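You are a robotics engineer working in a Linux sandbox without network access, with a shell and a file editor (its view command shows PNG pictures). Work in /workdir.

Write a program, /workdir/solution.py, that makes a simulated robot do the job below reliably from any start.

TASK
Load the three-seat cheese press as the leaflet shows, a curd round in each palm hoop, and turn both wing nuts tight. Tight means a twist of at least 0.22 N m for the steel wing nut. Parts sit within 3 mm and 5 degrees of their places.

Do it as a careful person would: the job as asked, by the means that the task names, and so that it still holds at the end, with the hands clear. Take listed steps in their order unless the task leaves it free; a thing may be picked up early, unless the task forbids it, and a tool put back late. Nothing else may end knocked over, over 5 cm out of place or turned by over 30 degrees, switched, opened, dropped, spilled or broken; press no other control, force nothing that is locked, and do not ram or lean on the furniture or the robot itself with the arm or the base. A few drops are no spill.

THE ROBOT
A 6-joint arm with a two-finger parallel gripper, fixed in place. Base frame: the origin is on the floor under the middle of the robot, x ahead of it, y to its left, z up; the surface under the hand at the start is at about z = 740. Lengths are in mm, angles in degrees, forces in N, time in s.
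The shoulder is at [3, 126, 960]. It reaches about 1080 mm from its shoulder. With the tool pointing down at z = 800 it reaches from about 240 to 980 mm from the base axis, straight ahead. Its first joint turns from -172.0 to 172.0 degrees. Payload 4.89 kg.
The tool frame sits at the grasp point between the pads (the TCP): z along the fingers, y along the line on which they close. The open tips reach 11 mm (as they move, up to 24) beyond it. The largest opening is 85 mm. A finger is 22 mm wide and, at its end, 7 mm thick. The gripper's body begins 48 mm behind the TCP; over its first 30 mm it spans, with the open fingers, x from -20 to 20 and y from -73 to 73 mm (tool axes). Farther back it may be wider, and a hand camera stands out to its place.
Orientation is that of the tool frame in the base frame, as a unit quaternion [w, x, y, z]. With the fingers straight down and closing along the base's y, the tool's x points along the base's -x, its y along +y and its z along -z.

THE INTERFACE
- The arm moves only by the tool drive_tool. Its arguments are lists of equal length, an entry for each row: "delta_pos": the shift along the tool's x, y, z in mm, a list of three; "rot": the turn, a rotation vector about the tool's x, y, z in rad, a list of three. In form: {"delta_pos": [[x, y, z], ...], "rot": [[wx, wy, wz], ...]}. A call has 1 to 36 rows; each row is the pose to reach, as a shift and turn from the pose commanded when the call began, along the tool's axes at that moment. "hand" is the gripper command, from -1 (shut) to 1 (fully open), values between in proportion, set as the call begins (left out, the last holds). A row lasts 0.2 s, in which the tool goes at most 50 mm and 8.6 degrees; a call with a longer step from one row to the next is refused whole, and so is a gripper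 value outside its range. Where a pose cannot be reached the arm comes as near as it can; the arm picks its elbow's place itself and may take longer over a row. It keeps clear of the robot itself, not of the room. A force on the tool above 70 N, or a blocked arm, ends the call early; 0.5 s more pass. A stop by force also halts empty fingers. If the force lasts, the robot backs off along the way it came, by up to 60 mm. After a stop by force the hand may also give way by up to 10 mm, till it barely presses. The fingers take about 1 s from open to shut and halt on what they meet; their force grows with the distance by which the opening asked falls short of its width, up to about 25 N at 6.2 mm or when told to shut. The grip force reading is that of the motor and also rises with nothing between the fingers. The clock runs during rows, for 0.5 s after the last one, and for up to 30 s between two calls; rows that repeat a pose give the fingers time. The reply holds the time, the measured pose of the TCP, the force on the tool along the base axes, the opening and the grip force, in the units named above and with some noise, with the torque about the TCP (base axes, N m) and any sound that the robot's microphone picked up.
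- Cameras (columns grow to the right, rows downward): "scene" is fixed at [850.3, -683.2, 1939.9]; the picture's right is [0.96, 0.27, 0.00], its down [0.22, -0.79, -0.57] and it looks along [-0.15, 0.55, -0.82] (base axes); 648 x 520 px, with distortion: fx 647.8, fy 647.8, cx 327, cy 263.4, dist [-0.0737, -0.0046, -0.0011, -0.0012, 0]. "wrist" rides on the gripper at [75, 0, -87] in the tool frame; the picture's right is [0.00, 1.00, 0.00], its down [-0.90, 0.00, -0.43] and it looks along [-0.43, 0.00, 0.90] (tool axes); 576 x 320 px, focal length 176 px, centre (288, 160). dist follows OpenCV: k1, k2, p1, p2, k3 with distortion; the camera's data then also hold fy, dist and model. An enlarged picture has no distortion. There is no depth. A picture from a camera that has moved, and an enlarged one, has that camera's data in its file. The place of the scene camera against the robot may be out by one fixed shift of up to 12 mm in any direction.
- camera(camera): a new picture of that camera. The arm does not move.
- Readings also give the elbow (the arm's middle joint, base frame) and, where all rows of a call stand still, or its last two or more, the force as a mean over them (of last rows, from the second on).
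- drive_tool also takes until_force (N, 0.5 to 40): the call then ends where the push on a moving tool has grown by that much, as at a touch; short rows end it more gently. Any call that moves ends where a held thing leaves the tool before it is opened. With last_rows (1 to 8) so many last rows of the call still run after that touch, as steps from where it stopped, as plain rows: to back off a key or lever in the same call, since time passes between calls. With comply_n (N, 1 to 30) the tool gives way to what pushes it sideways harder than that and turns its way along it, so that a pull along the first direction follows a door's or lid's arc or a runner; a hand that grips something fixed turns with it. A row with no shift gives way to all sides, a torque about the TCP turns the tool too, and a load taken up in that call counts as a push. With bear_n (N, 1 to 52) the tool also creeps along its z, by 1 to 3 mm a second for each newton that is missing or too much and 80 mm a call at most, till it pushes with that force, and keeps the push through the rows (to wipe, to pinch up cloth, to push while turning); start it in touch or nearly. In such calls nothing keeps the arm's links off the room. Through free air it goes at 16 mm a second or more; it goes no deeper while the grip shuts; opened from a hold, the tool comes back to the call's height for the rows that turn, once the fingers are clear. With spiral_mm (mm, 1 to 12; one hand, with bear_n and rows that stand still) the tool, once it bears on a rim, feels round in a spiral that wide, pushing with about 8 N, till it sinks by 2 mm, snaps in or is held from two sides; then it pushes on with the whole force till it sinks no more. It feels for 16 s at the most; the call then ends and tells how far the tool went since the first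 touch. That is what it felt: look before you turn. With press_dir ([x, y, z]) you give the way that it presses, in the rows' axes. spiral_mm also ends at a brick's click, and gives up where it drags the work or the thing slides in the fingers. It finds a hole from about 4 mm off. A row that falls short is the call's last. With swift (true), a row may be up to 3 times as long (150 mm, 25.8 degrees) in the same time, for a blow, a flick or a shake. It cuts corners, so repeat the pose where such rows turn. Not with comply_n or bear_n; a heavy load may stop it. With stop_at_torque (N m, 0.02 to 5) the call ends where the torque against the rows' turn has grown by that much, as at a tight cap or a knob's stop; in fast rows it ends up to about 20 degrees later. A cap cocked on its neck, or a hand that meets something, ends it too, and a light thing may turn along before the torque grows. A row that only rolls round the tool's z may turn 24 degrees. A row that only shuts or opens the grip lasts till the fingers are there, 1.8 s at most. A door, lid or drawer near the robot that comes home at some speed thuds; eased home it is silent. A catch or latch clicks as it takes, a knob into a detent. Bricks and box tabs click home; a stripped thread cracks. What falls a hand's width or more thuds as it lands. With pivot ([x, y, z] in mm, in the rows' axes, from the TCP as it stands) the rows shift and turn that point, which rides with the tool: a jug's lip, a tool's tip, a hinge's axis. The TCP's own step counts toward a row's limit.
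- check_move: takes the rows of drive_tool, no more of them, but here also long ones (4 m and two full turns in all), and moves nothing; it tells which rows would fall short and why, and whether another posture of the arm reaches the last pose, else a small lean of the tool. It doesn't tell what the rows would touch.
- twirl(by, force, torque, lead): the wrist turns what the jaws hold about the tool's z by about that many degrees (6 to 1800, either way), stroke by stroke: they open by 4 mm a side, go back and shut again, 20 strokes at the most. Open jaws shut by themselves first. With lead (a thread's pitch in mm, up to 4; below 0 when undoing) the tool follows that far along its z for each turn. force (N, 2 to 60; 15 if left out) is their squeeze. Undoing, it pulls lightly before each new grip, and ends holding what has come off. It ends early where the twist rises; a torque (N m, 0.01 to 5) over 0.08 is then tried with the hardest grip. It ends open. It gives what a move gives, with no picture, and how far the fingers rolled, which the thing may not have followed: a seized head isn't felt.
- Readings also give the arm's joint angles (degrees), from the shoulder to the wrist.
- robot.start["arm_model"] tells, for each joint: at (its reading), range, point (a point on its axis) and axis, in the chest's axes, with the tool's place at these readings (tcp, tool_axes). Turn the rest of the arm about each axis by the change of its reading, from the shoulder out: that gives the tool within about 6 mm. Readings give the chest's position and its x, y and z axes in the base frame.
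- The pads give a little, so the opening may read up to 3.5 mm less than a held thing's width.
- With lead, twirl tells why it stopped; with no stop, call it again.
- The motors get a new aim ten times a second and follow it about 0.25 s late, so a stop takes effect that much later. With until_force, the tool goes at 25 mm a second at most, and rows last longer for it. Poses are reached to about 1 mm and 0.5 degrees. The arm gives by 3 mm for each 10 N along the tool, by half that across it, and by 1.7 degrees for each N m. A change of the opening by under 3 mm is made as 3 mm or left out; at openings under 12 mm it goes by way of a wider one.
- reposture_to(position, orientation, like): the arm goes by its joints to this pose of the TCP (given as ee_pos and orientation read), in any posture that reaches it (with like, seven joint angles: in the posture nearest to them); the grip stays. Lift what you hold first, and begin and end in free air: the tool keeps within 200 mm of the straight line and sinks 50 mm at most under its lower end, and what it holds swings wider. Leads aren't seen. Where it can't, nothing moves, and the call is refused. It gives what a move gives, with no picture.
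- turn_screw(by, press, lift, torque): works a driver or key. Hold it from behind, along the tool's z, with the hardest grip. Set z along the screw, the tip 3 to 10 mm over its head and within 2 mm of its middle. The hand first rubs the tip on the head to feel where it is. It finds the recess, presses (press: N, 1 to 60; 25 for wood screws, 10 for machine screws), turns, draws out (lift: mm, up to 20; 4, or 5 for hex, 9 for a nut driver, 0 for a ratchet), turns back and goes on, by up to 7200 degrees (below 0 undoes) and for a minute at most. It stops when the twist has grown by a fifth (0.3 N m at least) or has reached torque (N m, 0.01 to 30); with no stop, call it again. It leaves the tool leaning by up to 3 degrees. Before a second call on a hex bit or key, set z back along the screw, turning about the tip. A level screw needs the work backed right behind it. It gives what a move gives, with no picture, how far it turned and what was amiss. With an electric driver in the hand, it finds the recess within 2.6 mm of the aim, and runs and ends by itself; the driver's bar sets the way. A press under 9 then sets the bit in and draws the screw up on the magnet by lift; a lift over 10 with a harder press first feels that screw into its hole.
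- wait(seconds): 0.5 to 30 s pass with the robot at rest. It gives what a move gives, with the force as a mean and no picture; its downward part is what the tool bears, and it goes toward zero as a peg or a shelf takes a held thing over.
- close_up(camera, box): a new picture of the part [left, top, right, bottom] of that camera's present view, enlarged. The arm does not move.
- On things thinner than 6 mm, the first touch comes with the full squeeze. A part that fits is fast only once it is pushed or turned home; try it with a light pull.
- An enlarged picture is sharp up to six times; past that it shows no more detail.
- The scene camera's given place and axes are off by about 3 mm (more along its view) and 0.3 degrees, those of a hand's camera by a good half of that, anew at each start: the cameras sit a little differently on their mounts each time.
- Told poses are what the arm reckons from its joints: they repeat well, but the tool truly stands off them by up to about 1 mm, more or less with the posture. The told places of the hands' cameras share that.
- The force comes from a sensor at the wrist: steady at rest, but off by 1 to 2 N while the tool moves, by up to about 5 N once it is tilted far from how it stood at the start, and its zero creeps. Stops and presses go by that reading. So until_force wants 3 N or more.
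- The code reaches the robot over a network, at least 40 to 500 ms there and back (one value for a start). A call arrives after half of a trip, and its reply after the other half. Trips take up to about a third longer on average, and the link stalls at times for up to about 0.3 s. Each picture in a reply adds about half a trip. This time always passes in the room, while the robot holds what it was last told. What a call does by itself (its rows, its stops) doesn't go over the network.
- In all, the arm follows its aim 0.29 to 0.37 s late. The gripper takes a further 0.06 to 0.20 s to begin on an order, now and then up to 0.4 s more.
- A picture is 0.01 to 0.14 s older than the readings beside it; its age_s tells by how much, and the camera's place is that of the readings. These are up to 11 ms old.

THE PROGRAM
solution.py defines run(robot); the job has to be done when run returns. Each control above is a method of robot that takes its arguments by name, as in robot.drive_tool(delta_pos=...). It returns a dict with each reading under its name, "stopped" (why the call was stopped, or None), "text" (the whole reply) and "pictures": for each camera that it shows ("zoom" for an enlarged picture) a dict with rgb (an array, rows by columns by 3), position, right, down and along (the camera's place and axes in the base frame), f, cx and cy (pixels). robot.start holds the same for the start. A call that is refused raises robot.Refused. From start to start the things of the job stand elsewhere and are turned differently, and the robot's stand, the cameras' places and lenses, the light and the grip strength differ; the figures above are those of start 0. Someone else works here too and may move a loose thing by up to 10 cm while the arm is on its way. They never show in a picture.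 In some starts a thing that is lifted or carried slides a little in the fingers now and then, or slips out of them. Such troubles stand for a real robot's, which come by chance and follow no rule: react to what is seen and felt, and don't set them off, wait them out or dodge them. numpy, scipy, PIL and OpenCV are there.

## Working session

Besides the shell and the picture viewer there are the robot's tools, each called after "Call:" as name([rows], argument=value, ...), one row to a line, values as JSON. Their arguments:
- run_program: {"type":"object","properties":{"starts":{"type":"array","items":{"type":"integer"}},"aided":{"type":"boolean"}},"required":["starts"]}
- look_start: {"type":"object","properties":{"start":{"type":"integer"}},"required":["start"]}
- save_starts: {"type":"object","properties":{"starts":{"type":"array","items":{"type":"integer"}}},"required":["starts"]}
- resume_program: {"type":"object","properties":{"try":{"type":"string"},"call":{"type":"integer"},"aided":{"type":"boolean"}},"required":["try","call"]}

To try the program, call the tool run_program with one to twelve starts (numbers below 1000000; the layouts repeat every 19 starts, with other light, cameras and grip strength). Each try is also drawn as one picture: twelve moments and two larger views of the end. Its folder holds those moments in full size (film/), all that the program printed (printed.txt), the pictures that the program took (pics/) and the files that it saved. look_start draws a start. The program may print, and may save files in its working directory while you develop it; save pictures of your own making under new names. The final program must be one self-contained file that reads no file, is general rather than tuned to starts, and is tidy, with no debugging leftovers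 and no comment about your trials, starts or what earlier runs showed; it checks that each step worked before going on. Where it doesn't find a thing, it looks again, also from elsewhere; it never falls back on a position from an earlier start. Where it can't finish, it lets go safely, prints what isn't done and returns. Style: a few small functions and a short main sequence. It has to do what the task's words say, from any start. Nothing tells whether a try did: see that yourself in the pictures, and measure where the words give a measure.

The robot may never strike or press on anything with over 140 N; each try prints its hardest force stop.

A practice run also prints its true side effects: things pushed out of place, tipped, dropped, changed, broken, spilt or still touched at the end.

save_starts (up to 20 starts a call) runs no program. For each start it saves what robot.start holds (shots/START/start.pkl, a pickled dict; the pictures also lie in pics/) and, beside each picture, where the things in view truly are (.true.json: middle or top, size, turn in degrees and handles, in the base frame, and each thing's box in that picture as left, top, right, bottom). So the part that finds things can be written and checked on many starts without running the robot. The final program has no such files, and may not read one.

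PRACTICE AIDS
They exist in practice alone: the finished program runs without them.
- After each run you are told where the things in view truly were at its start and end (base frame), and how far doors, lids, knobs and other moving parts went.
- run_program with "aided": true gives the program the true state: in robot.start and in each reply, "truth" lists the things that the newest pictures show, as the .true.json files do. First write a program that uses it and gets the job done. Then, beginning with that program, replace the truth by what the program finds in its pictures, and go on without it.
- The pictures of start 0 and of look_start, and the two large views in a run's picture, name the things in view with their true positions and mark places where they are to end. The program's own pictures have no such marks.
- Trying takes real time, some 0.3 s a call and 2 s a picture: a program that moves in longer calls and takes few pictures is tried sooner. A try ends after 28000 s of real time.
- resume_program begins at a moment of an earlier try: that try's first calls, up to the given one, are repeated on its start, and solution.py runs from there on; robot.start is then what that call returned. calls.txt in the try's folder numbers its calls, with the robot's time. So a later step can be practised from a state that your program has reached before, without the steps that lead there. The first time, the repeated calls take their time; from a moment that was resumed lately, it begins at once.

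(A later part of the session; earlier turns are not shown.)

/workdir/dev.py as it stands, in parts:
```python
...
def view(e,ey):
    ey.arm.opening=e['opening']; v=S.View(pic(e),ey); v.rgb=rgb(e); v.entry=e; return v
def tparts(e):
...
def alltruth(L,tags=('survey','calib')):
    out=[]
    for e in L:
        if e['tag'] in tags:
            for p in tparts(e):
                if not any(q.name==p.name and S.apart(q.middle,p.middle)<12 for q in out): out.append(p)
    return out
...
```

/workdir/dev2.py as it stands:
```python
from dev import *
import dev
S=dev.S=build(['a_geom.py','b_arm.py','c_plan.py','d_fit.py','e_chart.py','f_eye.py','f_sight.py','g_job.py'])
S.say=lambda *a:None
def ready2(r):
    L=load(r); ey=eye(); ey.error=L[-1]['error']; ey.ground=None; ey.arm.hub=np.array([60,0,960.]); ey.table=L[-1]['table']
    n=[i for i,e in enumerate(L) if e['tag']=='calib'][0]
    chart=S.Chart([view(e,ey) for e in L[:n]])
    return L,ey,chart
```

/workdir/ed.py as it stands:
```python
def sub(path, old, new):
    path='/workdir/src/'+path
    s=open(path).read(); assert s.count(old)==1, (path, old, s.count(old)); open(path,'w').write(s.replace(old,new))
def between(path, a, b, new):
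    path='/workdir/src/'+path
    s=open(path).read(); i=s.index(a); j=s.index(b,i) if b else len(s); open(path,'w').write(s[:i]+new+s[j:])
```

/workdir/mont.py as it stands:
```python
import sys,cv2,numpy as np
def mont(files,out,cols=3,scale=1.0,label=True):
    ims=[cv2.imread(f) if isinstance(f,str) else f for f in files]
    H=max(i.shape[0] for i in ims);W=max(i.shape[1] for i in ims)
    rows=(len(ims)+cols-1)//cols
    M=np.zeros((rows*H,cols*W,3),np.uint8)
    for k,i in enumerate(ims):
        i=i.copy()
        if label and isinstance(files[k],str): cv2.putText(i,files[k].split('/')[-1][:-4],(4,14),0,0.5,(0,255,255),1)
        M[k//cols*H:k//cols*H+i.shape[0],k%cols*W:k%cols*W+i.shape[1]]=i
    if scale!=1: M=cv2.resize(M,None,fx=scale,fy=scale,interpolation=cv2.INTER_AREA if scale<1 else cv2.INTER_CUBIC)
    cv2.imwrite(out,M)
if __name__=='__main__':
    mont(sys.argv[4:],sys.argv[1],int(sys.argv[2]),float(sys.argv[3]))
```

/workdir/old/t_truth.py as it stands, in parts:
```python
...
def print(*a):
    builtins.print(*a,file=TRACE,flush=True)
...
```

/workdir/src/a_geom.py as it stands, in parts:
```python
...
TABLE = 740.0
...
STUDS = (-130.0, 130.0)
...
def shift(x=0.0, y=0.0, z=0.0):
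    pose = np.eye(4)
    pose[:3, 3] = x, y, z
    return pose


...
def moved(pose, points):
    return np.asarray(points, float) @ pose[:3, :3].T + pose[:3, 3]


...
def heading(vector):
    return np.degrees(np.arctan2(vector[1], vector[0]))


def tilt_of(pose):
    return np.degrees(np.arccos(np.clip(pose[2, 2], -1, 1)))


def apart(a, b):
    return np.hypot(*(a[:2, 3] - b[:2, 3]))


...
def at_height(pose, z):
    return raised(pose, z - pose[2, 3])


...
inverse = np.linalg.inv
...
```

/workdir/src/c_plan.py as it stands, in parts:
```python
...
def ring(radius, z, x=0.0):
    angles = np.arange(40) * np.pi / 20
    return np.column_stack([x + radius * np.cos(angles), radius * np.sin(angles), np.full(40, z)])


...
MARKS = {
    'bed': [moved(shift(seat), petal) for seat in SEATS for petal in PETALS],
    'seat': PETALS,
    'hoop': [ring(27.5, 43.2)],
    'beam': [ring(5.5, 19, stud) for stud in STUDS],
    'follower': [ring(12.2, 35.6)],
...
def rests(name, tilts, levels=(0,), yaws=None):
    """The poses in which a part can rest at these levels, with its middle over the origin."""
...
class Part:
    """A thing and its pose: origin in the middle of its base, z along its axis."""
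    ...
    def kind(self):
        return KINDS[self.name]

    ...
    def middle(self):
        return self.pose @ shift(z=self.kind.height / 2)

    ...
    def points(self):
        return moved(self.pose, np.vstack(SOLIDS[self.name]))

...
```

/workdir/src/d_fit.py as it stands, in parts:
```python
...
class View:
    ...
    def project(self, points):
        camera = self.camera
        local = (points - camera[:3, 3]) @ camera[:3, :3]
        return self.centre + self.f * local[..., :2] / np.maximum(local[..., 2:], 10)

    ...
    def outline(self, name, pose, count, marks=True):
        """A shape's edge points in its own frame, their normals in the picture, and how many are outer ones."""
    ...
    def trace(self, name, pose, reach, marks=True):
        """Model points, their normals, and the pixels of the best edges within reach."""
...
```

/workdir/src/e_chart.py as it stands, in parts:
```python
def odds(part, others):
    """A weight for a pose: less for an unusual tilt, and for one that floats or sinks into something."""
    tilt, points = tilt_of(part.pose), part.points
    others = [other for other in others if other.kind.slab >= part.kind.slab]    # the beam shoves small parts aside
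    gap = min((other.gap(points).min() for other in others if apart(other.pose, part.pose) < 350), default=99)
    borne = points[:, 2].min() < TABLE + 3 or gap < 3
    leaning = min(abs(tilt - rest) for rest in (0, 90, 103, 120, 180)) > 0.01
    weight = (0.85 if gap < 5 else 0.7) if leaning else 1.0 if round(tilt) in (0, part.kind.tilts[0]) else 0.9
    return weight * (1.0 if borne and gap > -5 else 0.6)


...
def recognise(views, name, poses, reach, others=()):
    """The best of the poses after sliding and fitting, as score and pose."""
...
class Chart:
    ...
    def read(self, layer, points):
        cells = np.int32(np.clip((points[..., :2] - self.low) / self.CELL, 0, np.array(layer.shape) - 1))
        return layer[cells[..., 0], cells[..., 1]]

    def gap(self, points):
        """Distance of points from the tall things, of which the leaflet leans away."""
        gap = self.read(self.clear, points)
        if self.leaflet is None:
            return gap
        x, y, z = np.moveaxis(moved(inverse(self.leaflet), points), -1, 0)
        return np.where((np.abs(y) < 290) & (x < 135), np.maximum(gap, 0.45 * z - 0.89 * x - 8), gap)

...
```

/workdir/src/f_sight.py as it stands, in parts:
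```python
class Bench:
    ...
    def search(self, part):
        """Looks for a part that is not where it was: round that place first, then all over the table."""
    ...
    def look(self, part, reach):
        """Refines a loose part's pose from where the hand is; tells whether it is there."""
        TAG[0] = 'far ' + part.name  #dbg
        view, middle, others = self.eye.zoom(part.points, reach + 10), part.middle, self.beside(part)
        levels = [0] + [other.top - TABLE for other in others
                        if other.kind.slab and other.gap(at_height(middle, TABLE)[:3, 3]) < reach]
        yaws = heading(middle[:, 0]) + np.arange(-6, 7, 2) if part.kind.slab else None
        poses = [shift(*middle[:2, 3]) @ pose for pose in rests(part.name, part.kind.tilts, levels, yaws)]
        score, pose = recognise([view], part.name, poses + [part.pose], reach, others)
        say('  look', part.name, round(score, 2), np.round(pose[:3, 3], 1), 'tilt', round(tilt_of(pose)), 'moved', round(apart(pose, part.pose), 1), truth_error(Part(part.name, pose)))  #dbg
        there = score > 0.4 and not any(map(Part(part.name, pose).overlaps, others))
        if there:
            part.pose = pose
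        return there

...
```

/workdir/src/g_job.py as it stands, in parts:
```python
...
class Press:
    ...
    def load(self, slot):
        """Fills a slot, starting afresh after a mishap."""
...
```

View /workdir/tmp/m.png

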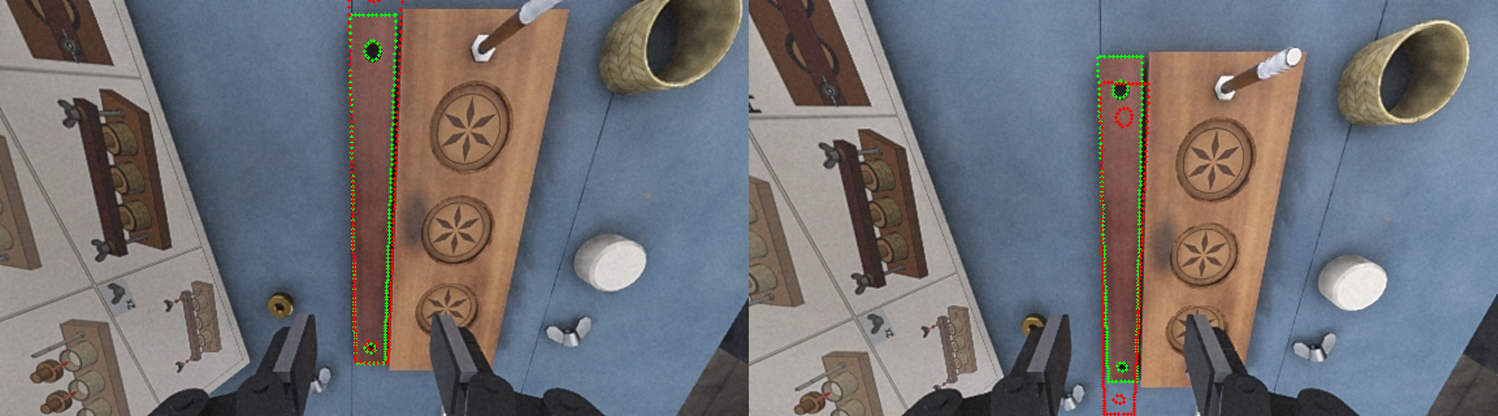

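```bash
cd /workdir; cat > /tmp/p.py <<'E'
from ed import *
sub('e_chart.py',"""    gap = min((other.gap(points).min() for other in others if apart(other.pose, part.pose) < 350), default=99)
    borne = points[:, 2].min() < TABLE + 3 or gap < 3
    leaning = min(abs(tilt - rest) for rest in (0, 90, 103, 120, 180)) > 0.01
""","""    gap = min((other.gap(points).min() for other in others if apart(other.pose, part.pose) < 350), default=99)
    leaning = min(abs(tilt - rest) for rest in (0, 90, 103, 120, 180)) > 0.01
    foot = points if leaning else at_height(part.middle, part.bottom)[:3, 3]
    borne = part.bottom < TABLE + 3 or gap < 3 and any(other.gap(foot).min() < 3 for other in others)
""")
E
python /tmp/p.py 2>&1 || PYTHONPATH=/workdir python /tmp/p.py
cat > t40.py <<'E'
# beam look regression with different weights of the holes
from dev2 import *
import sys
np.set_printoptions(suppress=True,precision=1,linewidth=170)
base=list(S.MARKS['beam'])
runs=[r for r in sorted(glob.glob('runs/02[59]_*')+glob.glob('runs/03[02356]_*')) if glob.glob(r+'/log.pkl') and any(e['tag']=='calib' for e in load(r))][int(sys.argv[1])::2]
rng=np.random.default_rng(0)
for r in runs:
    L=load(r)
    if not any(e['tag']=='far beam' and e['truth'] for e in L): continue
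    L,ey,chart=ready2(r); P=alltruth(L)
    for i,e in enumerate(L):
        if e['tag']!='far beam' or not e['truth']: continue
        T=[p for p in tparts(e) if p.name=='beam']
        if not T: continue
        t=T[0]; slabs=[p for p in tparts(e) if p.name in('bed','board')] or [p for p in P if p.name in ('bed','board')]
        if S.apart(t.middle,e['pose'])>40: continue
        v=view(e,ey); levels=[0]+[o.top-740 for o in slabs if o.gap(S.at_height(t.middle,740)[:3,3])<24]
        off=rng.uniform(-14,14,2); dy=rng.uniform(-3,3)
        poses=[S.shift(*(t.middle[:2,3]+off))@q for q in S.rests('beam',t.kind.tilts,levels,S.heading(t.pose[:,0])+dy+np.arange(-6,7,2))]
        out=[]
        for n in (1,2,3,5):
            S.MARKS['beam']=base*n
            sc,pose=S.recognise([v],'beam',poses,24,slabs); d=(S.inverse(t.middle)@S.Part('beam',pose).middle)[:3,3]
            out.append(f"{sc:.2f} {d} {round(S.tilt_of(pose))}")
        print(r[5:],i,t.tilt,*out,sep=' | ',flush=True)
E
(python t40.py 0 > tmp/a0.txt & python t40.py 1 > tmp/a1.txt; wait); cat tmp/a0.txt tmp/a1.txt
```

```text
025_start2 | 56 | 0 | 0.78 [-0.1  0.2 -0. ] 0 | 0.79 [-0.   0.2  0. ] 0 | 0.78 [0.  0.2 0. ] 0 | 0.76 [ 0.4  0.2 -0. ] 0
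025_start4 | 67 | 0 | 0.75 [0.  0.1 0. ] 0 | 0.74 [0.1 0.  0. ] 0 | 0.74 [-0.  0.  0.] 0 | 0.70 [-0.2 -0.   0. ] 0
025_start6 | 66 | 0 | 0.77 [ 0.1  0.1 -0. ] 0 | 0.78 [-0.1  0.1 -0. ] 0 | 0.78 [-0.2  0.2 -0. ] 0 | 0.75 [-0.4  0.2 -0. ] 0
029_start11 | 61 | 0 | 0.78 [-0.1 -0.7 -0. ] 0 | 0.78 [-0.2 -0.6  0. ] 0 | 0.78 [-0.1 -0.6  0. ] 0 | 0.75 [-0.2 -0.6  0. ] 0
029_start13 | 56 | 0 | 0.74 [0.1 0.4 0. ] 0 | 0.76 [0.1 0.3 0. ] 0 | 0.75 [0.1 0.3 0. ] 0 | 0.72 [-0.1  0.2  0. ] 0
029_start15 | 60 | 0 | 0.75 [0.3 0.2 0. ] 0 | 0.75 [0.3 0.2 0. ] 0 | 0.75 [0.3 0.2 0. ] 0 | 0.71 [0.3 0.2 0. ] 0
029_start17 | 61 | 0 | 0.79 [-0.9 -0.6  0. ] 0 | 0.79 [-0.6 -0.6  0. ] 0 | 0.79 [-0.8 -0.6  0. ] 0 | 0.76 [ 0.2 -0.6  0. ] 0
029_start4 | 57 | 0 | 0.74 [-0.2  0.   0. ] 0 | 0.74 [-0.5  0.   0. ] 0 | 0.74 [1.  0.1 0. ] 0 | 0.71 [-0.5 -0.   0. ] 0
029_start9 | 57 | 0 | 0.80 [0.7 0.3 0. ] 0 | 0.79 [0.7 0.2 0. ] 0 | 0.79 [0.8 0.2 0. ] 0 | 0.76 [0.6 0.2 0. ] 0
030_start21 | 79 | 0 | 0.77 [-1.1  0.5  0. ] 0 | 0.78 [-1.1  0.5  0. ] 0 | 0.78 [-1.1  0.5  0. ] 0 | 0.74 [-1.1  0.6  0. ] 0
030_start23 | 64 | 0 | 0.77 [-0.7  0.4  0. ] 0 | 0.78 [-0.7  0.4  0. ] 0 | 0.78 [-0.7  0.3  0. ] 0 | 0.75 [-1.7  0.4  0. ] 0
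030_start27 | 72 | 0 | 0.75 [ 0.4 -0.4 -0. ] 0 | 0.75 [ 0.4 -0.4  0. ] 0 | 0.75 [ 0.2 -0.4  0. ] 0 | 0.72 [-0.  -0.4  0. ] 0
030_start27 | 73 | 0 | 0.77 [ 0.5 -0.6 -0. ] 0 | 0.77 [ 1.3 -0.6 -0. ] 0 | 0.77 [ 0.7 -0.6 -0. ] 0 | 0.75 [ 1.5 -0.5 -0. ] 0
030_start27 | 74 | 0 | 0.76 [ 0.8 -0.4  0. ] 0 | 0.77 [ 0.7 -0.4  0. ] 0 | 0.76 [ 1.3 -0.4  0. ] 0 | 0.74 [ 1.3 -0.4  0. ] 0
030_start27 | 75 | 0 | 0.77 [ 0.4 -0.4  0. ] 0 | 0.76 [ 0.4 -0.4  0. ] 0 | 0.76 [ 0.4 -0.4  0. ] 0 | 0.73 [ 0.4 -0.5  0. ] 0
030_start27 | 76 | 0 | 0.76 [ 0.6  0.6 -0. ] 0 | 0.76 [0.6 0.6 0. ] 0 | 0.76 [0.6 0.6 0. ] 0 | 0.72 [0.7 0.6 0. ] 0
030_start45 | 66 | 0 | 0.76 [1.4 0.1 0. ] 0 | 0.76 [1.3 0.1 0. ] 0 | 0.76 [1.3 0.1 0. ] 0 | 0.73 [1.3 0.  0. ] 0
030_start62 | 80 | 0 | 0.77 [0.7 0.7 0. ] 0 | 0.77 [0.7 0.8 0. ] 0 | 0.77 [0.7 0.8 0. ] 0 | 0.73 [1.1 0.8 0. ] 0
032_start27 | 58 | 0 | 0.77 [ 1.  -0.2 -0. ] 0 | 0.77 [ 1.  -0.2 -0. ] 0 | 0.77 [ 1.  -0.2 -0. ] 0 | 0.72 [ 1.4 -0.2 -0. ] 0
032_start29 | 58 | 0 | 0.78 [ 0.  -0.8  0. ] 0 | 0.78 [-0.4 -0.8  0. ] 0 | 0.78 [ 0.1 -0.8  0. ] 0 | 0.75 [-0.5 -0.8  0. ] 0
032_start31 | 57 | 0 | 0.81 [-0.2  0.5  0. ] 0 | 0.80 [-0.2  0.4  0. ] 0 | 0.80 [-0.2  0.4  0. ] 0 | 0.76 [-0.2  0.4  0. ] 0
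032_start33 | 66 | 0 | 0.76 [0.1 1.1 0. ] 0 | 0.76 [0.1 1.1 0. ] 0 | 0.76 [0.1 1.  0. ] 0 | 0.73 [0.1 1.  0. ] 0
032_start33 | 67 | 0 | 0.76 [-0.2  1.   0. ] 0 | 0.77 [-0.2  1.   0. ] 0 | 0.76 [-0.1  1.   0. ] 0 | 0.74 [-0.1  1.1  0. ] 0
032_start35 | 62 | 0 | 0.80 [-0.3 -0.9  0. ] 0 | 0.79 [-0.3 -0.9 -0. ] 0 | 0.79 [-0.3 -0.9 -0. ] 0 | 0.75 [-0.4 -0.9  0. ] 0
032_start46 | 57 | 0 | 0.77 [ 0.3  0.  -0. ] 0 | 0.77 [ 0.3 -0.  -0. ] 0 | 0.77 [ 0.3 -0.1 -0. ] 0 | 0.72 [ 0.3 -0.1 -0. ] 0
033_start39 | 56 | 0 | 0.73 [26.6 -0.2 -0. ] 0 | 0.76 [-0.1 -0.3  0. ] 0 | 0.76 [-0.1 -0.3  0. ] 0 | 0.74 [ 1.1 -0.2 -0. ] 0
033_start39 | 57 | 0 | 0.76 [-0.1  0.   0. ] 0 | 0.75 [-0.  0.  0.] 0 | 0.76 [ 1. -0.  0.] 0 | 0.74 [ 1. -0.  0.] 0
033_start39 | 58 | 0 | 0.76 [ 0.1 -0.2  0. ] 0 | 0.76 [ 0.1 -0.2  0. ] 0 | 0.76 [ 1.  -0.2  0. ] 0 | 0.73 [ 1.  -0.2  0. ] 0
033_start41 | 60 | 0 | 0.78 [-0.6 -0.4 -0. ] 0 | 0.78 [-0.6 -0.4 -0. ] 0 | 0.78 [-1.3 -0.4 -0. ] 0 | 0.75 [-1.3 -0.4 -0. ] 0
033_start44 | 62 | 0 | 0.76 [-0.   0.6  0. ] 0 | 0.75 [-0.1  0.7  0. ] 0 | 0.75 [-0.9  0.6  0. ] 0 | 0.73 [-1.   0.6  0. ] 0
033_start64 | 62 | 0 | 0.72 [-27.5  -0.3   0. ] 0 | 0.77 [-0.4 -0.2  0. ] 0 | 0.77 [-0.5 -0.2  0. ] 0 | 0.73 [-0.8 -0.2  0. ] 0
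033_start64 | 63 | 0 | 0.77 [-0.4  0.2  0. ] 0 | 0.77 [-0.4  0.2  0. ] 0 | 0.75 [-0.4  0.2  0. ] 0 | 0.73 [-0.2  0.1  0. ] 0
033_start64 | 64 | 0 | 0.76 [-0.4 -0.3  0. ] 0 | 0.76 [-0.5 -0.3  0. ] 0 | 0.76 [-0.6 -0.3  0. ] 0 | 0.72 [-0.7 -0.4  0. ] 0
033_start68 | 57 | 0 | 0.77 [ 0.7 -0.5  0. ] 0 | 0.77 [ 0.8 -0.5  0. ] 0 | 0.76 [ 0.8 -0.5  0. ] 0 | 0.73 [ 0.8 -0.6  0. ] 0
033_start72 | 63 | 0 | 0.77 [0.2 0.4 0. ] 0 | 0.77 [0.2 0.4 0. ] 0 | 0.77 [0.2 0.3 0. ] 0 | 0.75 [-0.1  0.4  0. ] 0
033_start72 | 64 | 0 | 0.75 [0.5 0.4 0. ] 0 | 0.76 [0.6 0.3 0. ] 0 | 0.76 [0.6 0.4 0. ] 0 | 0.74 [0.6 0.4 0. ] 0
035_start101 | 57 | 0 | 0.77 [-0.  1.  0.] 0 | 0.78 [-0.1  1.   0. ] 0 | 0.77 [-0.1  0.9  0. ] 0 | 0.74 [-0.2  0.9  0. ] 0
035_start101 | 58 | 0 | 0.73 [-17.1  -1.4   0. ] 0 | 0.67 [-23.2  -1.4   0. ] 0 | 0.65 [ 0.4 -1.4  0. ] 0 | 0.64 [ 0.3 -1.4  0. ] 0
035_start101 | 59 | 0 | 0.78 [-0.2  0.2  0. ] 0 | 0.79 [-0.1  0.2  0. ] 0 | 0.78 [-0.1  0.2  0. ] 0 | 0.74 [-0.1  0.2  0. ] 0
035_start101 | 64 | 0 | 0.78 [-0.1  0.9  0. ] 0 | 0.78 [-0.   0.9  0. ] 0 | 0.78 [-0.   0.9  0. ] 0 | 0.74 [-0.2  0.9  0. ] 0
035_start101 | 68 | 0 | 0.73 [25.5  0.8 -0. ] 0 | 0.77 [-0.2  0.8 -0. ] 0 | 0.76 [-0.2  0.8 -0. ] 0 | 0.71 [-0.1  0.8  0. ] 0
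035_start101 | 69 | 0 | 0.79 [0.3 1.2 0. ] 0 | 0.79 [ 0.2  1.2 -0. ] 0 | 0.79 [0.3 1.2 0. ] 0 | 0.76 [0.4 1.2 0. ] 0
035_start101 | 70 | 0 | 0.78 [-0.1  0.5  0. ] 0 | 0.79 [-0.   0.5  0. ] 0 | 0.78 [0.4 0.5 0. ] 0 | 0.77 [0.7 0.5 0. ] 0
035_start101 | 71 | 0 | 0.78 [ 0.1 -0.2  0. ] 0 | 0.79 [ 0.1 -0.2  0. ] 0 | 0.80 [ 0.2 -0.2  0. ] 0 | 0.77 [ 0.2 -0.2  0. ] 0
035_start101 | 72 | 0 | 0.79 [0.3 0.1 0. ] 0 | 0.79 [0.3 0.1 0. ] 0 | 0.79 [0.3 0.1 0. ] 0 | 0.76 [0.7 0.1 0. ] 0
035_start101 | 73 | 0 | 0.76 [25.8  0.2  0. ] 0 | 0.79 [-0.3  0.2  0. ] 0 | 0.79 [-0.3  0.2  0. ] 0 | 0.76 [-0.2  0.2  0. ] 0
035_start101 | 74 | 0 | 0.79 [-0.3  0.3  0. ] 0 | 0.79 [-0.2  0.3  0. ] 0 | 0.79 [-0.2  0.4  0. ] 0 | 0.75 [-0.2  0.4  0. ] 0
035_start105 | 66 | 0 | 0.80 [ 1.3 -0.7  0. ] 0 | 0.79 [ 1.3 -0.7  0. ] 0 | 0.79 [ 1.3 -0.7  0. ] 0 | 0.75 [ 1.3 -0.7  0. ] 0
035_start105 | 67 | 0 | 0.78 [-23.5  -2.1   0. ] 0 | 0.76 [ 0.2 -2.2  0. ] 0 | 0.72 [ 0.2 -2.2  0. ] 0 | 0.74 [ 1.7 -2.2  0. ] 0
035_start105 | 68 | 0 | 0.81 [ 0.9 -0.7  0. ] 0 | 0.80 [ 0.9 -0.7  0. ] 0 | 0.80 [ 0.9 -0.7  0. ] 0 | 0.77 [ 0.5 -0.7  0. ] 0
035_start105 | 69 | 0 | 0.82 [ 1.2 -0.5  0. ] 0 | 0.80 [ 1.2 -0.5  0. ] 0 | 0.79 [ 1.3 -0.5  0. ] 0 | 0.79 [ 1.3 -0.5  0. ] 0
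035_start105 | 70 | 0 | 0.81 [ 1.4 -0.4  0. ] 0 | 0.79 [ 1.4 -0.4  0. ] 0 | 0.79 [ 1.4 -0.4  0. ] 0 | 0.78 [ 1.1 -0.5  0. ] 0
035_start105 | 71 | 0 | 0.79 [ 1.1 -0.3  0. ] 0 | 0.80 [ 1.1 -0.3  0. ] 0 | 0.80 [ 1.1 -0.2  0. ] 0 | 0.78 [ 1.1 -0.2  0. ] 0
035_start105 | 72 | 0 | 0.79 [ 1.3 -0.4  0. ] 0 | 0.79 [ 1.6 -0.4  0. ] 0 | 0.79 [ 1.9 -0.4  0. ] 0 | 0.77 [ 2.  -0.3  0. ] 0
035_start105 | 73 | 0 | 0.79 [1.  0.3 0. ] 0 | 0.80 [1.  0.3 0. ] 0 | 0.80 [1.  0.3 0. ] 0 | 0.76 [1.  0.3 0. ] 0
035_start105 | 74 | 0 | 0.75 [40.2 -0.1  0. ] 0 | 0.79 [0.7 0.2 0. ] 0 | 0.79 [1.2 0.2 0. ] 0 | 0.77 [1.4 0.3 0. ] 0
035_start105 | 75 | 0 | 0.78 [0.1 0.3 0. ] 0 | 0.80 [0.1 0.3 0. ] 0 | 0.80 [0.1 0.3 0. ] 0 | 0.77 [0.  0.4 0. ] 0
035_start105 | 76 | 0 | 0.78 [-0.   0.3  0. ] 0 | 0.79 [0.  0.3 0. ] 0 | 0.79 [0.2 0.3 0. ] 0 | 0.76 [0.5 0.3 0. ] 0
036_start103 | 10 | 0 | 0.75 [ 0.2 -0.5  0. ] 0 | 0.76 [ 0.5 -0.4  0. ] 0 | 0.76 [ 0.9 -0.4  0. ] 0 | 0.75 [ 0.9 -0.4  0. ] 0
036_start103 | 11 | 0 | 0.68 [29.   0.4  0. ] 0 | 0.74 [-0.2  0.6  0. ] 0 | 0.74 [-0.1  0.6  0. ] 0 | 0.71 [-0.1  0.6  0. ] 0
036_start103 | 12 | 0 | 0.70 [-0.1  0.5  0. ] 0 | 0.70 [-0.   0.5  0. ] 0 | 0.72 [-0.   0.4  0. ] 0 | 0.72 [-0.   0.4  0. ] 0
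036_start103 | 13 | 0 | 0.72 [-0.1  0.3 -0. ] 0 | 0.74 [ 0.2  0.3 -0. ] 0 | 0.75 [0.3 0.4 0. ] 0 | 0.72 [ 0.4  0.3 -0. ] 0
036_start103 | 14 | 0 | 0.79 [-0.3  0.1  0. ] 0 | 0.77 [-0.1  0.   0. ] 0 | 0.77 [0.1 0.1 0. ] 0 | 0.77 [0.2 0.1 0. ] 0
036_start103 | 15 | 0 | 0.76 [-0.4 -0.3 -0. ] 0 | 0.77 [-0.2 -0.3 -0. ] 0 | 0.76 [-0.1 -0.3 -0. ] 0 | 0.75 [-0.1 -0.3 -0. ] 0
036_start103 | 16 | 0 | 0.76 [ 0.4  0.5 -0. ] 0 | 0.76 [ 0.5  0.5 -0. ] 0 | 0.76 [ 0.4  0.5 -0. ] 0 | 0.74 [ 0.5  0.4 -0. ] 0
036_start103 | 17 | 0 | 0.76 [0.3 0.2 0. ] 0 | 0.76 [0.3 0.2 0. ] 0 | 0.76 [0.2 0.2 0. ] 0 | 0.74 [0.2 0.2 0. ] 0
036_start103 | 20 | 0 | 0.76 [-0.4  0.3  0. ] 0 | 0.76 [-0.4  0.4  0. ] 0 | 0.76 [-0.3  0.4  0. ] 0 | 0.73 [-0.1  0.4  0. ] 0
036_start103 | 21 | 0 | 0.75 [ 0.3 -0.8 -0. ] 0 | 0.77 [ 0.7 -0.7  0. ] 0 | 0.76 [ 1.  -0.7 -0. ] 0 | 0.75 [ 1.  -0.7  0. ] 0
036_start103 | 22 | 0 | 0.76 [0.6 0.3 0. ] 0 | 0.76 [0.6 0.6 0. ] 0 | 0.76 [0.5 0.3 0. ] 0 | 0.74 [0.5 0.7 0. ] 0
025_start3 | 56 | 0 | 0.77 [ 0.1  0.  -0. ] 0 | 0.77 [-0.1  0.1 -0. ] 0 | 0.77 [-0.5  0.1 -0. ] 0 | 0.74 [-0.6  0.1 -0. ] 0
025_start5 | 71 | 0 | 0.76 [-0.4 -1.5  0. ] 0 | 0.77 [-0.9 -1.5  0. ] 0 | 0.77 [-0.9 -1.5  0. ] 0 | 0.74 [-1.  -1.5  0. ] 0
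029_start10 | 57 | 0 | 0.79 [0.5 0.4 0. ] 0 | 0.78 [0.5 0.4 0. ] 0 | 0.78 [0.5 0.4 0. ] 0 | 0.75 [0.2 0.5 0. ] 0
029_start12 | 58 | 0 | 0.78 [ 1.5  0.6 -0. ] 0 | 0.78 [1.5 0.6 0. ] 0 | 0.77 [1.5 0.6 0. ] 0 | 0.73 [1.5 0.6 0. ] 0
029_start12 | 59 | 0 | 0.79 [1.2 0.8 0. ] 0 | 0.78 [1.2 0.7 0. ] 0 | 0.77 [1.3 0.7 0. ] 0 | 0.76 [1.3 0.7 0. ] 0
029_start12 | 60 | 0 | 0.77 [1.2 0.6 0. ] 0 | 0.77 [1.3 0.5 0. ] 0 | 0.76 [1.3 0.5 0. ] 0 | 0.71 [1.3 0.5 0. ] 0
029_start14 | 57 | 0 | 0.77 [ 0.7  0.3 -0. ] 0 | 0.77 [ 0.6  0.3 -0. ] 0 | 0.77 [ 0.8  0.2 -0. ] 0 | 0.74 [ 0.7  0.4 -0. ] 0
029_start16 | 57 | 0 | 0.76 [-0.  -0.6  0. ] 0 | 0.76 [-0.  -0.5  0. ] 0 | 0.75 [-0.1 -0.5  0. ] 0 | 0.71 [-0.4 -0.6  0. ] 0
029_start18 | 57 | 0 | 0.79 [ 1.1 -0.7  0. ] 0 | 0.78 [ 1.1 -0.7  0. ] 0 | 0.79 [ 1.1 -0.6  0. ] 0 | 0.75 [ 1.1 -0.6  0. ] 0
029_start8 | 57 | 0 | 0.76 [-0.1  0.   0. ] 0 | 0.76 [-0.1  0.   0. ] 0 | 0.76 [-0.1  0.   0. ] 0 | 0.72 [0.  0.2 0. ] 0
029_start8 | 58 | 0 | 0.77 [-0.6  0.1 -0. ] 0 | 0.76 [ 0.   0.1 -0. ] 0 | 0.77 [ 0.1  0.1 -0. ] 0 | 0.75 [ 0.1  0.1 -0. ] 0
029_start8 | 59 | 0 | 0.74 [24.9  0.3  0. ] 0 | 0.78 [-0.2  0.3  0. ] 0 | 0.77 [ 0.1  0.3 -0. ] 0 | 0.75 [ 0.1  0.3 -0. ] 0
030_start20 | 64 | 0 | 0.77 [ 0.8  1.  -0. ] 0 | 0.77 [ 0.7  1.  -0. ] 0 | 0.77 [ 0.3  1.  -0. ] 0 | 0.75 [ 0.2  0.9 -0. ] 0
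030_start25 | 65 | 0 | 0.78 [0.9 0.6 0. ] 0 | 0.77 [0.9 0.6 0. ] 0 | 0.77 [0.9 0.4 0. ] 0 | 0.74 [0.9 0.5 0. ] 0
030_start38 | 76 | 0 | 0.77 [0.5 0.3 0. ] 0 | 0.77 [0.5 0.3 0. ] 0 | 0.77 [0.5 0.3 0. ] 0 | 0.74 [0.6 0.3 0. ] 0
030_start46 | 69 | 0 | 0.78 [ 0.4  0.2 -0. ] 0 | 0.76 [ 0.4  0.2 -0. ] 0 | 0.77 [0.3 0.6 0. ] 0 | 0.74 [0.4 0.6 0. ] 0
030_start46 | 70 | 0 | 0.77 [-0.4  0.   0. ] 0 | 0.77 [0.3 0.  0. ] 0 | 0.77 [0.3 0.1 0. ] 0 | 0.75 [0.3 0.  0. ] 0
030_start46 | 71 | 0 | 0.78 [-0.2  0.6 -0. ] 0 | 0.77 [-0.2  0.6 -0. ] 0 | 0.77 [ 0.7  0.6 -0. ] 0 | 0.75 [ 0.9  0.6 -0. ] 0
032_start22 | 56 | 0 | 0.78 [ 0.1  0.1 -0. ] 0 | 0.77 [ 0.1  0.1 -0. ] 0 | 0.77 [ 0.1  0.1 -0. ] 0 | 0.73 [-0.2  0.  -0. ] 0
032_start28 | 57 | 0 | 0.79 [ 0.9  0.3 -0. ] 0 | 0.79 [0.9 0.3 0. ] 0 | 0.78 [0.9 0.3 0. ] 0 | 0.76 [0.9 0.3 0. ] 0
032_start30 | 57 | 0 | 0.76 [ 0.2 -0.2  0. ] 0 | 0.77 [ 0.2 -0.2  0. ] 0 | 0.77 [ 0.3 -0.2  0. ] 0 | 0.73 [ 0.1 -0.2  0. ] 0
032_start32 | 64 | 0 | 0.78 [-0.  1. -0.] 0 | 0.78 [-0.  1. -0.] 0 | 0.77 [-0.  1. -0.] 0 | 0.74 [-0.1  0.9  0. ] 0
032_start34 | 56 | 0 | 0.80 [0.8 0.7 0. ] 0 | 0.79 [ 0.8  0.7 -0. ] 0 | 0.79 [0.9 0.8 0. ] 0 | 0.75 [0.9 0.8 0. ] 0
032_start36 | 61 | 0 | 0.78 [-0.2 -0.8  0. ] 0 | 0.79 [-0.1 -0.8  0. ] 0 | 0.79 [-0.1 -0.8  0. ] 0 | 0.75 [-0.1 -0.8  0. ] 0
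033_start37 | 57 | 0 | 0.76 [-0.3 -0.1  0. ] 0 | 0.76 [-0.3 -0.1  0. ] 0 | 0.76 [-0.2 -0.1  0. ] 0 | 0.73 [-0.  -0.1  0. ] 0
033_start40 | 64 | 0 | 0.76 [24.7  0.2  0. ] 0 | 0.79 [-0.8  0.4  0. ] 0 | 0.78 [-0.8  0.4  0. ] 0 | 0.76 [0.2 0.3 0. ] 0
033_start42 | 60 | 0 | 0.78 [ 0.2 -0.8  0. ] 0 | 0.77 [ 0.3 -0.8  0. ] 0 | 0.77 [ 0.2 -0.8  0. ] 0 | 0.73 [ 0.2 -0.8  0. ] 0
033_start42 | 61 | 0 | 0.79 [-0.1 -0.7  0. ] 0 | 0.77 [-0.2 -0.7  0. ] 0 | 0.76 [ 0.3 -0.7  0. ] 0 | 0.73 [ 0.8 -0.7  0. ] 0
033_start42 | 62 | 0 | 0.78 [-0.1 -0.7  0. ] 0 | 0.78 [-0.1 -0.7  0. ] 0 | 0.78 [-0.2 -0.7  0. ] 0 | 0.73 [-0.2 -0.8  0. ] 0
033_start57 | 56 | 0 | 0.78 [-0.2  0.1  0. ] 0 | 0.78 [-0.3  0.1 -0. ] 0 | 0.77 [-0.4  0.1 -0. ] 0 | 0.75 [-1.2  0.2 -0. ] 0
033_start66 | 65 | 0 | 0.79 [0.5 0.5 0. ] 0 | 0.79 [0.5 0.5 0. ] 0 | 0.78 [0.5 0.5 0. ] 0 | 0.75 [-0.5  0.5  0. ] 0
033_start70 | 66 | 0 | 0.75 [1.  1.2 0. ] 0 | 0.76 [ 1.   1.1 -0. ] 0 | 0.75 [ 1.   1.1 -0. ] 0 | 0.73 [ 0.9  1.  -0. ] 0
035_start100 | 61 | 0 | 0.75 [ 0.6 -0.9  0. ] 0 | 0.75 [ 0.6 -0.9  0. ] 0 | 0.75 [ 0.6 -0.9  0. ] 0 | 0.71 [ 0.6 -0.9  0. ] 0
035_start100 | 62 | 0 | 0.77 [-24.   -2.2   0. ] 0 | 0.71 [-6.4 -2.1  6. ] 90 | 0.71 [-6.4 -2.1  6. ] 90 | 0.71 [-6.4 -2.1  6. ] 90
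035_start100 | 63 | 0 | 0.76 [0.1 0.4 0. ] 0 | 0.77 [0.1 0.3 0. ] 0 | 0.76 [0.1 0.2 0. ] 0 | 0.76 [ 0.2 -0.1  0. ] 0
035_start100 | 68 | 90 | 0.71 [-3.2 -0.7  0. ] 90 | 0.71 [-3.2 -0.7  0. ] 90 | 0.71 [-3.2 -0.7  0. ] 90 | 0.71 [-3.2 -0.7  0. ] 90
035_start100 | 74 | 180 | 0.76 [-0.4 -0.4  0. ] 0 | 0.76 [-0.4 -0.5  0. ] 0 | 0.76 [-0.4 -0.4  0. ] 0 | 0.74 [-0.5 -0.5  0. ] 0
035_start100 | 75 | 179 | 0.72 [25.7 -0.1 -4. ] 0 | 0.72 [-0.1  0.7 -4. ] 0 | 0.71 [-0.  -0.4 -4. ] 0 | 0.66 [-0.2 -0.3 -4. ] 0
035_start100 | 76 | 179 | 0.71 [-0.3 -0.1 -4. ] 0 | 0.70 [-0.2  1.  -4. ] 0 | 0.70 [-0.2 -0.  -4. ] 0 | 0.66 [-0.2 -0.  -4. ] 0
035_start102 | 58 | 0 | 0.80 [0.4 0.2 0. ] 0 | 0.79 [ 0.3  0.2 -0. ] 0 | 0.78 [0.3 0.2 0. ] 0 | 0.76 [-0.3  0.2 -0. ] 0
035_start102 | 59 | 0 | 0.66 [-15.4  -1.5  -0. ] 0 | 0.62 [-1.  -1.5 -0. ] 0 | 0.61 [-0.3 -1.5 -0. ] 0 | 0.59 [-13.1  -1.3   7.6] 96
035_start102 | 60 | 0 | 0.82 [ 0.4  0.3 -0. ] 0 | 0.80 [ 0.4  0.3 -0. ] 0 | 0.79 [0.4 0.3 0. ] 0 | 0.78 [0.7 0.2 0. ] 0
035_start102 | 61 | 0 | 0.80 [ 0.9  0.7 -0. ] 0 | 0.80 [ 1.   0.7 -0. ] 0 | 0.80 [ 1.3  0.7 -0. ] 0 | 0.76 [ 1.   0.7 -0. ] 0
035_start102 | 62 | 0 | 0.75 [-25.8   0.9   0. ] 0 | 0.80 [0.9 0.8 0. ] 0 | 0.80 [1.6 0.8 0. ] 0 | 0.75 [1.8 0.8 0. ] 0
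035_start102 | 63 | 0 | 0.81 [0.2 0.1 0. ] 0 | 0.80 [0.2 0.1 0. ] 0 | 0.81 [0.3 0.1 0. ] 0 | 0.77 [0.4 0.1 0. ] 0
035_start102 | 64 | 0 | 0.80 [0.2 0.1 0. ] 0 | 0.79 [0.1 0.1 0. ] 0 | 0.79 [0.1 0.  0. ] 0 | 0.75 [0.5 0.  0. ] 0
035_start102 | 65 | 0 | 0.80 [0.2 0.2 0. ] 0 | 0.80 [0.1 0.2 0. ] 0 | 0.79 [-0.   0.2  0. ] 0 | 0.78 [-0.3  0.2  0. ] 0
035_start102 | 66 | 0 | 0.80 [0.5 0.3 0. ] 0 | 0.79 [0.3 0.3 0. ] 0 | 0.78 [0.3 0.3 0. ] 0 | 0.76 [-0.2  0.4  0. ] 0
035_start102 | 67 | 0 | 0.82 [0.6 0.2 0. ] 0 | 0.80 [0.6 0.1 0. ] 0 | 0.79 [ 0.6  0.2 -0. ] 0 | 0.78 [ 0.6  0.1 -0. ] 0
035_start102 | 68 | 0 | 0.67 [-17.1   0.1   0. ] 0 | 0.79 [ 0.7 -0.   0. ] 0 | 0.78 [0.7 0.  0. ] 0 | 0.77 [-0.2 -0.1  0. ] 0
036_start102 | 10 | 0 | 0.81 [-0.   0.4  0. ] 0 | 0.79 [-0.4  0.4  0. ] 0 | 0.80 [-0.3  0.4  0. ] 0 | 0.77 [-0.7  0.5  0. ] 0
036_start102 | 11 | 0 | 0.81 [0.7 1.  0. ] 0 | 0.80 [0.7 1.  0. ] 0 | 0.79 [0.5 1.  0. ] 0 | 0.78 [0.1 1.  0. ] 0
036_start102 | 12 | 0 | 0.82 [ 0.4 -0.1 -0. ] 0 | 0.80 [ 0.4 -0.  -0. ] 0 | 0.79 [ 0.4 -0.  -0. ] 0 | 0.76 [ 0.4 -0.  -0. ] 0
036_start102 | 13 | 0 | 0.81 [0.7 0.8 0. ] 0 | 0.80 [0.7 0.7 0. ] 0 | 0.80 [0.7 0.7 0. ] 0 | 0.76 [1.3 0.8 0. ] 0
036_start102 | 14 | 0 | 0.82 [0.3 0.4 0. ] 0 | 0.80 [1.1 0.4 0. ] 0 | 0.79 [1.1 0.4 0. ] 0 | 0.79 [1.2 0.4 0. ] 0
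036_start102 | 16 | 0 | 0.80 [0.1 0.1 0. ] 0 | 0.79 [0.1 0.1 0. ] 0 | 0.79 [0.4 0.1 0. ] 0 | 0.77 [1.2 0.1 0. ] 0
036_start102 | 17 | 0 | 0.80 [ 0.4 -0.   0. ] 0 | 0.79 [ 0.3 -0.   0. ] 0 | 0.78 [-0.2 -0.1  0. ] 0 | 0.76 [-0.4 -0.   0. ] 0
036_start102 | 18 | 0 | 0.83 [0.3 0.5 0. ] 0 | 0.80 [-0.1  0.5  0. ] 0 | 0.79 [1.  0.5 0. ] 0 | 0.77 [-0.6  0.5  0. ] 0
036_start102 | 19 | 0 | 0.82 [0.5 0.5 0. ] 0 | 0.80 [0.5 0.5 0. ] 0 | 0.79 [0.4 0.5 0. ] 0 | 0.79 [-0.2  0.5  0. ] 0
036_start110 | 10 | 0 | 0.76 [-0.4  1.5  0. ] 0 | 0.76 [-0.4  1.5  0. ] 0 | 0.76 [-1.   1.5  0. ] 0 | 0.70 [-1.2  1.5  0. ] 0
036_start110 | 11 | 0 | 0.75 [29.3  1.5  0. ] 0 | 0.76 [0.1 1.5 0. ] 0 | 0.77 [0.2 1.5 0. ] 0 | 0.72 [0.6 1.5 0. ] 0
036_start110 | 12 | 0 | 0.75 [-0.1  1.9  0. ] 0 | 0.76 [-0.1  1.9  0. ] 0 | 0.76 [0.1 1.9 0. ] 0 | 0.76 [0.2 1.9 0. ] 0
036_start110 | 13 | 0 | 0.75 [0.2 1.9 0. ] 0 | 0.75 [0.2 1.9 0. ] 0 | 0.76 [0.2 1.9 0. ] 0 | 0.71 [0.2 1.9 0. ] 0
036_start110 | 14 | 0 | 0.75 [-0.1  1.7 -0. ] 0 | 0.76 [-0.1  1.8  0. ] 0 | 0.75 [-0.   1.8 -0. ] 0 | 0.75 [-0.1  1.8  0. ] 0
036_start110 | 15 | 0 | 0.75 [0.  1.6 0. ] 0 | 0.76 [0.1 1.6 0. ] 0 | 0.76 [0.4 1.6 0. ] 0 | 0.72 [0.7 1.6 0. ] 0
036_start110 | 16 | 0 | 0.75 [-0.1  1.8  0. ] 0 | 0.75 [-0.   1.8  0. ] 0 | 0.75 [0.  1.8 0. ] 0 | 0.75 [0.2 1.8 0. ] 0
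```

```bash
cd /workdir; python - <<'E'
from ed import *
sub('c_plan.py',"""    'beam': [ring(5.5, 19, stud) for stud in STUDS],""","""    'beam': [ring(5.5, 19, stud) for stud in STUDS * 2],    # twice, to weigh against its long edges""")
s=open('t40.py').read()
s=s.replace("np.arange(-6,7,2))]\n        out=[]\n        for n in (1,2,3,5):\n            S.MARKS['beam']=base*n\n","np.arange(-6,7,2))]\n        out=[];bad=0\n        for st in (2,1):\n            poses=[S.shift(*(t.middle[:2,3]+off))@q for q in S.rests('beam',t.kind.tilts,levels,S.heading(t.pose[:,0])+dy+np.arange(-6,7,st))];t0=time.time()\n")
s=s.replace("""{round(S.tilt_of(pose))}")\n        print(""","""{round(S.tilt_of(pose))} {time.time()-t0:.1f}s"); bad|=int(np.abs(d).max()>2.5 or sc<0.65)\n        if bad: print(""")
open('t41.py','w').write(s)
E
(python t41.py 0 > tmp/a0.txt & python t41.py 1 > tmp/a1.txt; wait); cat tmp/a0.txt tmp/a1.txt
```

```text
035_start101 | 58 | 0 | 0.67 [-23.2  -1.4   0. ] 0 0.2s | 0.72 [ 1.  -1.4  0. ] 0 0.1s
035_start100 | 62 | 0 | 0.71 [-6.4 -2.1  6. ] 90 0.1s | 0.71 [-12.4  -2.    6. ] 90 0.2s
035_start100 | 68 | 90 | 0.71 [-3.2 -0.7  0. ] 90 0.1s | 0.72 [-3.2 -0.6  0. ] 90 0.1s
035_start100 | 75 | 179 | 0.72 [-0.1  0.7 -4. ] 0 0.1s | 0.72 [-0.   0.6 -4. ] 0 0.2s
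035_start100 | 76 | 179 | 0.70 [-0.2  1.  -4. ] 0 0.1s | 0.70 [-0.2  1.  -4. ] 0 0.1s
035_start102 | 59 | 0 | 0.62 [-1.  -1.5 -0. ] 0 0.1s | 0.62 [-1.1 -1.5  0. ] 0 0.2s
```

```bash
cd /workdir; python - <<'E'
from ed import *
sub('f_sight.py',"np.arange(-6, 7, 2) if part.kind.slab","np.arange(-6, 7) if part.kind.slab")
E
cat > t42.py <<'E'
from sim import *
from mont import mont
np.set_printoptions(suppress=True,precision=2,linewidth=170)
L,ey,chart=ready2('runs/035_start100')
ims=[]
for i in (62,):
    e=L[i]; v=view(e,ey); t=[p for p in tparts(e) if p.name=='beam'][0]; slabs=[p for p in tparts(e) if p.name in('bed','board')]
    print([(S.inverse(s.pose)@t.pose)[:3,3] for s in slabs])
    for tilt,col in ((0,(0,255,0)),(90,(0,0,255))):
        im=rgb(L[i])[:,:,::-1].copy()
        poses=[S.shift(*t.middle[:2,3])@q for q in S.rests('beam',(tilt,),(0,),S.heading(t.pose[:,0])+np.arange(-6,7))]
        sc,pose=S.recognise([v],'beam',poses,24,slabs); print(i,tilt,round(sc,2),(S.inverse(t.middle)@S.Part('beam',pose).middle)[:3,3],round(S.tilt_of(pose),1),round(S.heading(pose[:,0]),1))
        pts,n,_=v.outline('beam',pose,120)
        for q in v.project(S.moved(pose,pts)): cv2.circle(im,(int(q[0]),int(q[1])),1,col,-1)
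        ims.append(im[:,150:430])
    ims.append(rgb(L[i])[:,150:430,::-1].copy())
mont(ims,'tmp/m.png',3,1.8)
E
python t42.py
```

```text
[array([-193.96,  -29.29,    0.  ])]
62 0 0.71 [-24.4  -2.2   0. ] 0.0 -96.6
62 90 0.72 [ 5.28 -2.16  6.  ] 90.0 -96.4
```

View /workdir/tmp/m.png

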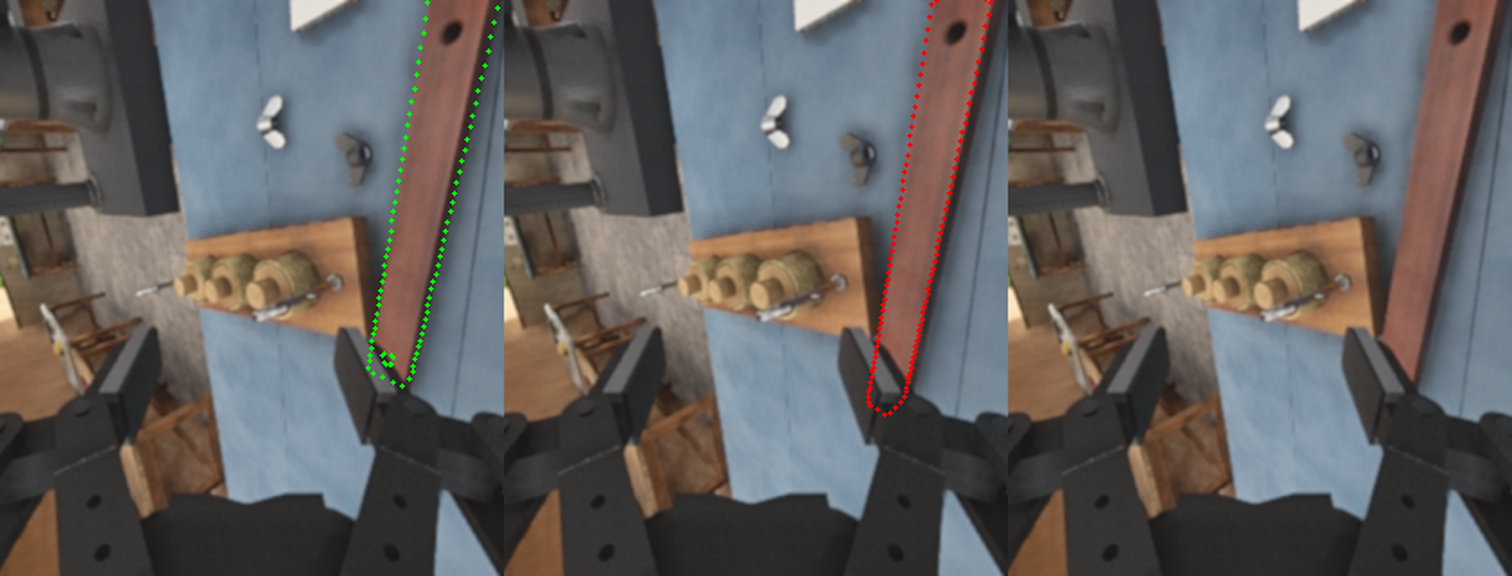

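```bash
cd /workdir; cat > t43.py <<'E'
import glob,re
import numpy as np
n=0
for r in sorted(glob.glob('runs/02[589]_*')+glob.glob('runs/03[0-5]_*')):
    try: T=open(r+'/trace.txt').read().splitlines()
    except: continue
    n+=1
    for i,l in enumerate(T):
        if 'MISHAP' in l and 'slipped' in l:
            d=[k for k in range(i) if T[k].startswith('    t=')]
            g=max(k for k in range(i) if T[k].startswith('  grasp'))
            tg=[k for k in d if k>g and (T[k].rstrip().endswith(' 0') or 'gf=' in T[k] and float(re.search(r'gf=([\d.]+)',T[k]).group(1))>2)]
            f=lambda k:(float(re.search(r't=([\d.]+)',T[k]).group(1)),np.array(eval(re.search(r'p=(\[.*?\])',T[k]).group(1))))
            t1,p1=f(d[-1]); t0,p0=f(tg[0]) if tg else (t1,p1)
            print(r[5:],T[g].split()[1],'dt',round(t1-t0,1),'dxy',round(np.hypot(*(p1-p0)[:2])),'z',round(p1[2]-740),'calls',len([k for k in d if tg and k>tg[0]]))
print(n)
E
python t43.py
```

```text
025_start2 nut dt 4.3 dxy 152 z 70 calls 1
025_start5 hoop dt 2.5 dxy 95 z 100 calls 1
025_start5 curd dt 3.9 dxy 291 z 97 calls 1
025_start6 follower dt 2.4 dxy 84 z 73 calls 1
029_start11 follower dt 3.4 dxy 277 z 73 calls 1
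029_start11 nut dt 2.8 dxy 102 z 70 calls 1
029_start11 nut dt 3.8 dxy 258 z 69 calls 1
029_start16 collar dt 2.3 dxy 49 z 58 calls 1
029_start17 collar dt 4.4 dxy 334 z 56 calls 1
030_start20 collar dt 7.5 dxy 490 z 109 calls 1
030_start20 collar dt 4.0 dxy 100 z 85 calls 1
030_start21 curd dt 2.3 dxy 56 z 97 calls 1
030_start21 nut dt 6.7 dxy 331 z 181 calls 2
030_start22 hoop dt 3.8 dxy 71 z 100 calls 1
030_start62 hoop dt 2.5 dxy 44 z 101 calls 1
030_start62 curd dt 7.9 dxy 138 z 116 calls 2
030_start62 nut dt 2.0 dxy 3 z 70 calls 1
030_start62 nut dt 2.1 dxy 56 z 70 calls 1
032_start22 nut dt 5.4 dxy 486 z 122 calls 1
032_start32 hoop dt 2.7 dxy 49 z 72 calls 1
032_start32 follower dt 3.0 dxy 225 z 72 calls 1
032_start33 hoop dt 2.5 dxy 67 z 61 calls 1
032_start33 hoop dt 3.0 dxy 158 z 72 calls 1
032_start33 beam dt 3.5 dxy 14 z 170 calls 1
032_start33 nut dt 1.9 dxy 6 z 70 calls 1
032_start36 curd dt 2.2 dxy 35 z 98 calls 1
033_start40 follower dt 2.9 dxy 105 z 73 calls 1
033_start66 curd dt 3.4 dxy 133 z 75 calls 1
033_start70 nut dt 2.4 dxy 21 z 59 calls 1
033_start72 hoop dt 2.9 dxy 114 z 99 calls 1
033_start72 beam dt 2.6 dxy 9 z 82 calls 1
033_start72 collar dt 2.9 dxy 62 z 57 calls 1
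033_start72 nut dt 2.3 dxy 15 z 59 calls 1
034_start100 beam dt 2.9 dxy 1 z 165 calls 1
034_start105 hoop dt 5.6 dxy 449 z 72 calls 1
034_start105 nut dt 6.5 dxy 7 z 61 calls 1
034_start107 hoop dt 3.4 dxy 41 z 72 calls 1
034_start107 hoop dt 3.9 dxy 162 z 101 calls 1
034_start64 nut dt 5.3 dxy 479 z 94 calls 1
034_start64 nut dt 8.0 dxy 30 z 70 calls 1
034_start64 nut dt 1.9 dxy 0 z 71 calls 1
034_start64 nut dt 4.5 dxy 110 z 70 calls 1
035_start100 follower dt 2.6 dxy 75 z 73 calls 1
035_start101 beam dt 2.9 dxy 59 z 87 calls 1
035_start105 hoop dt 5.5 dxy 446 z 73 calls 1
70
```

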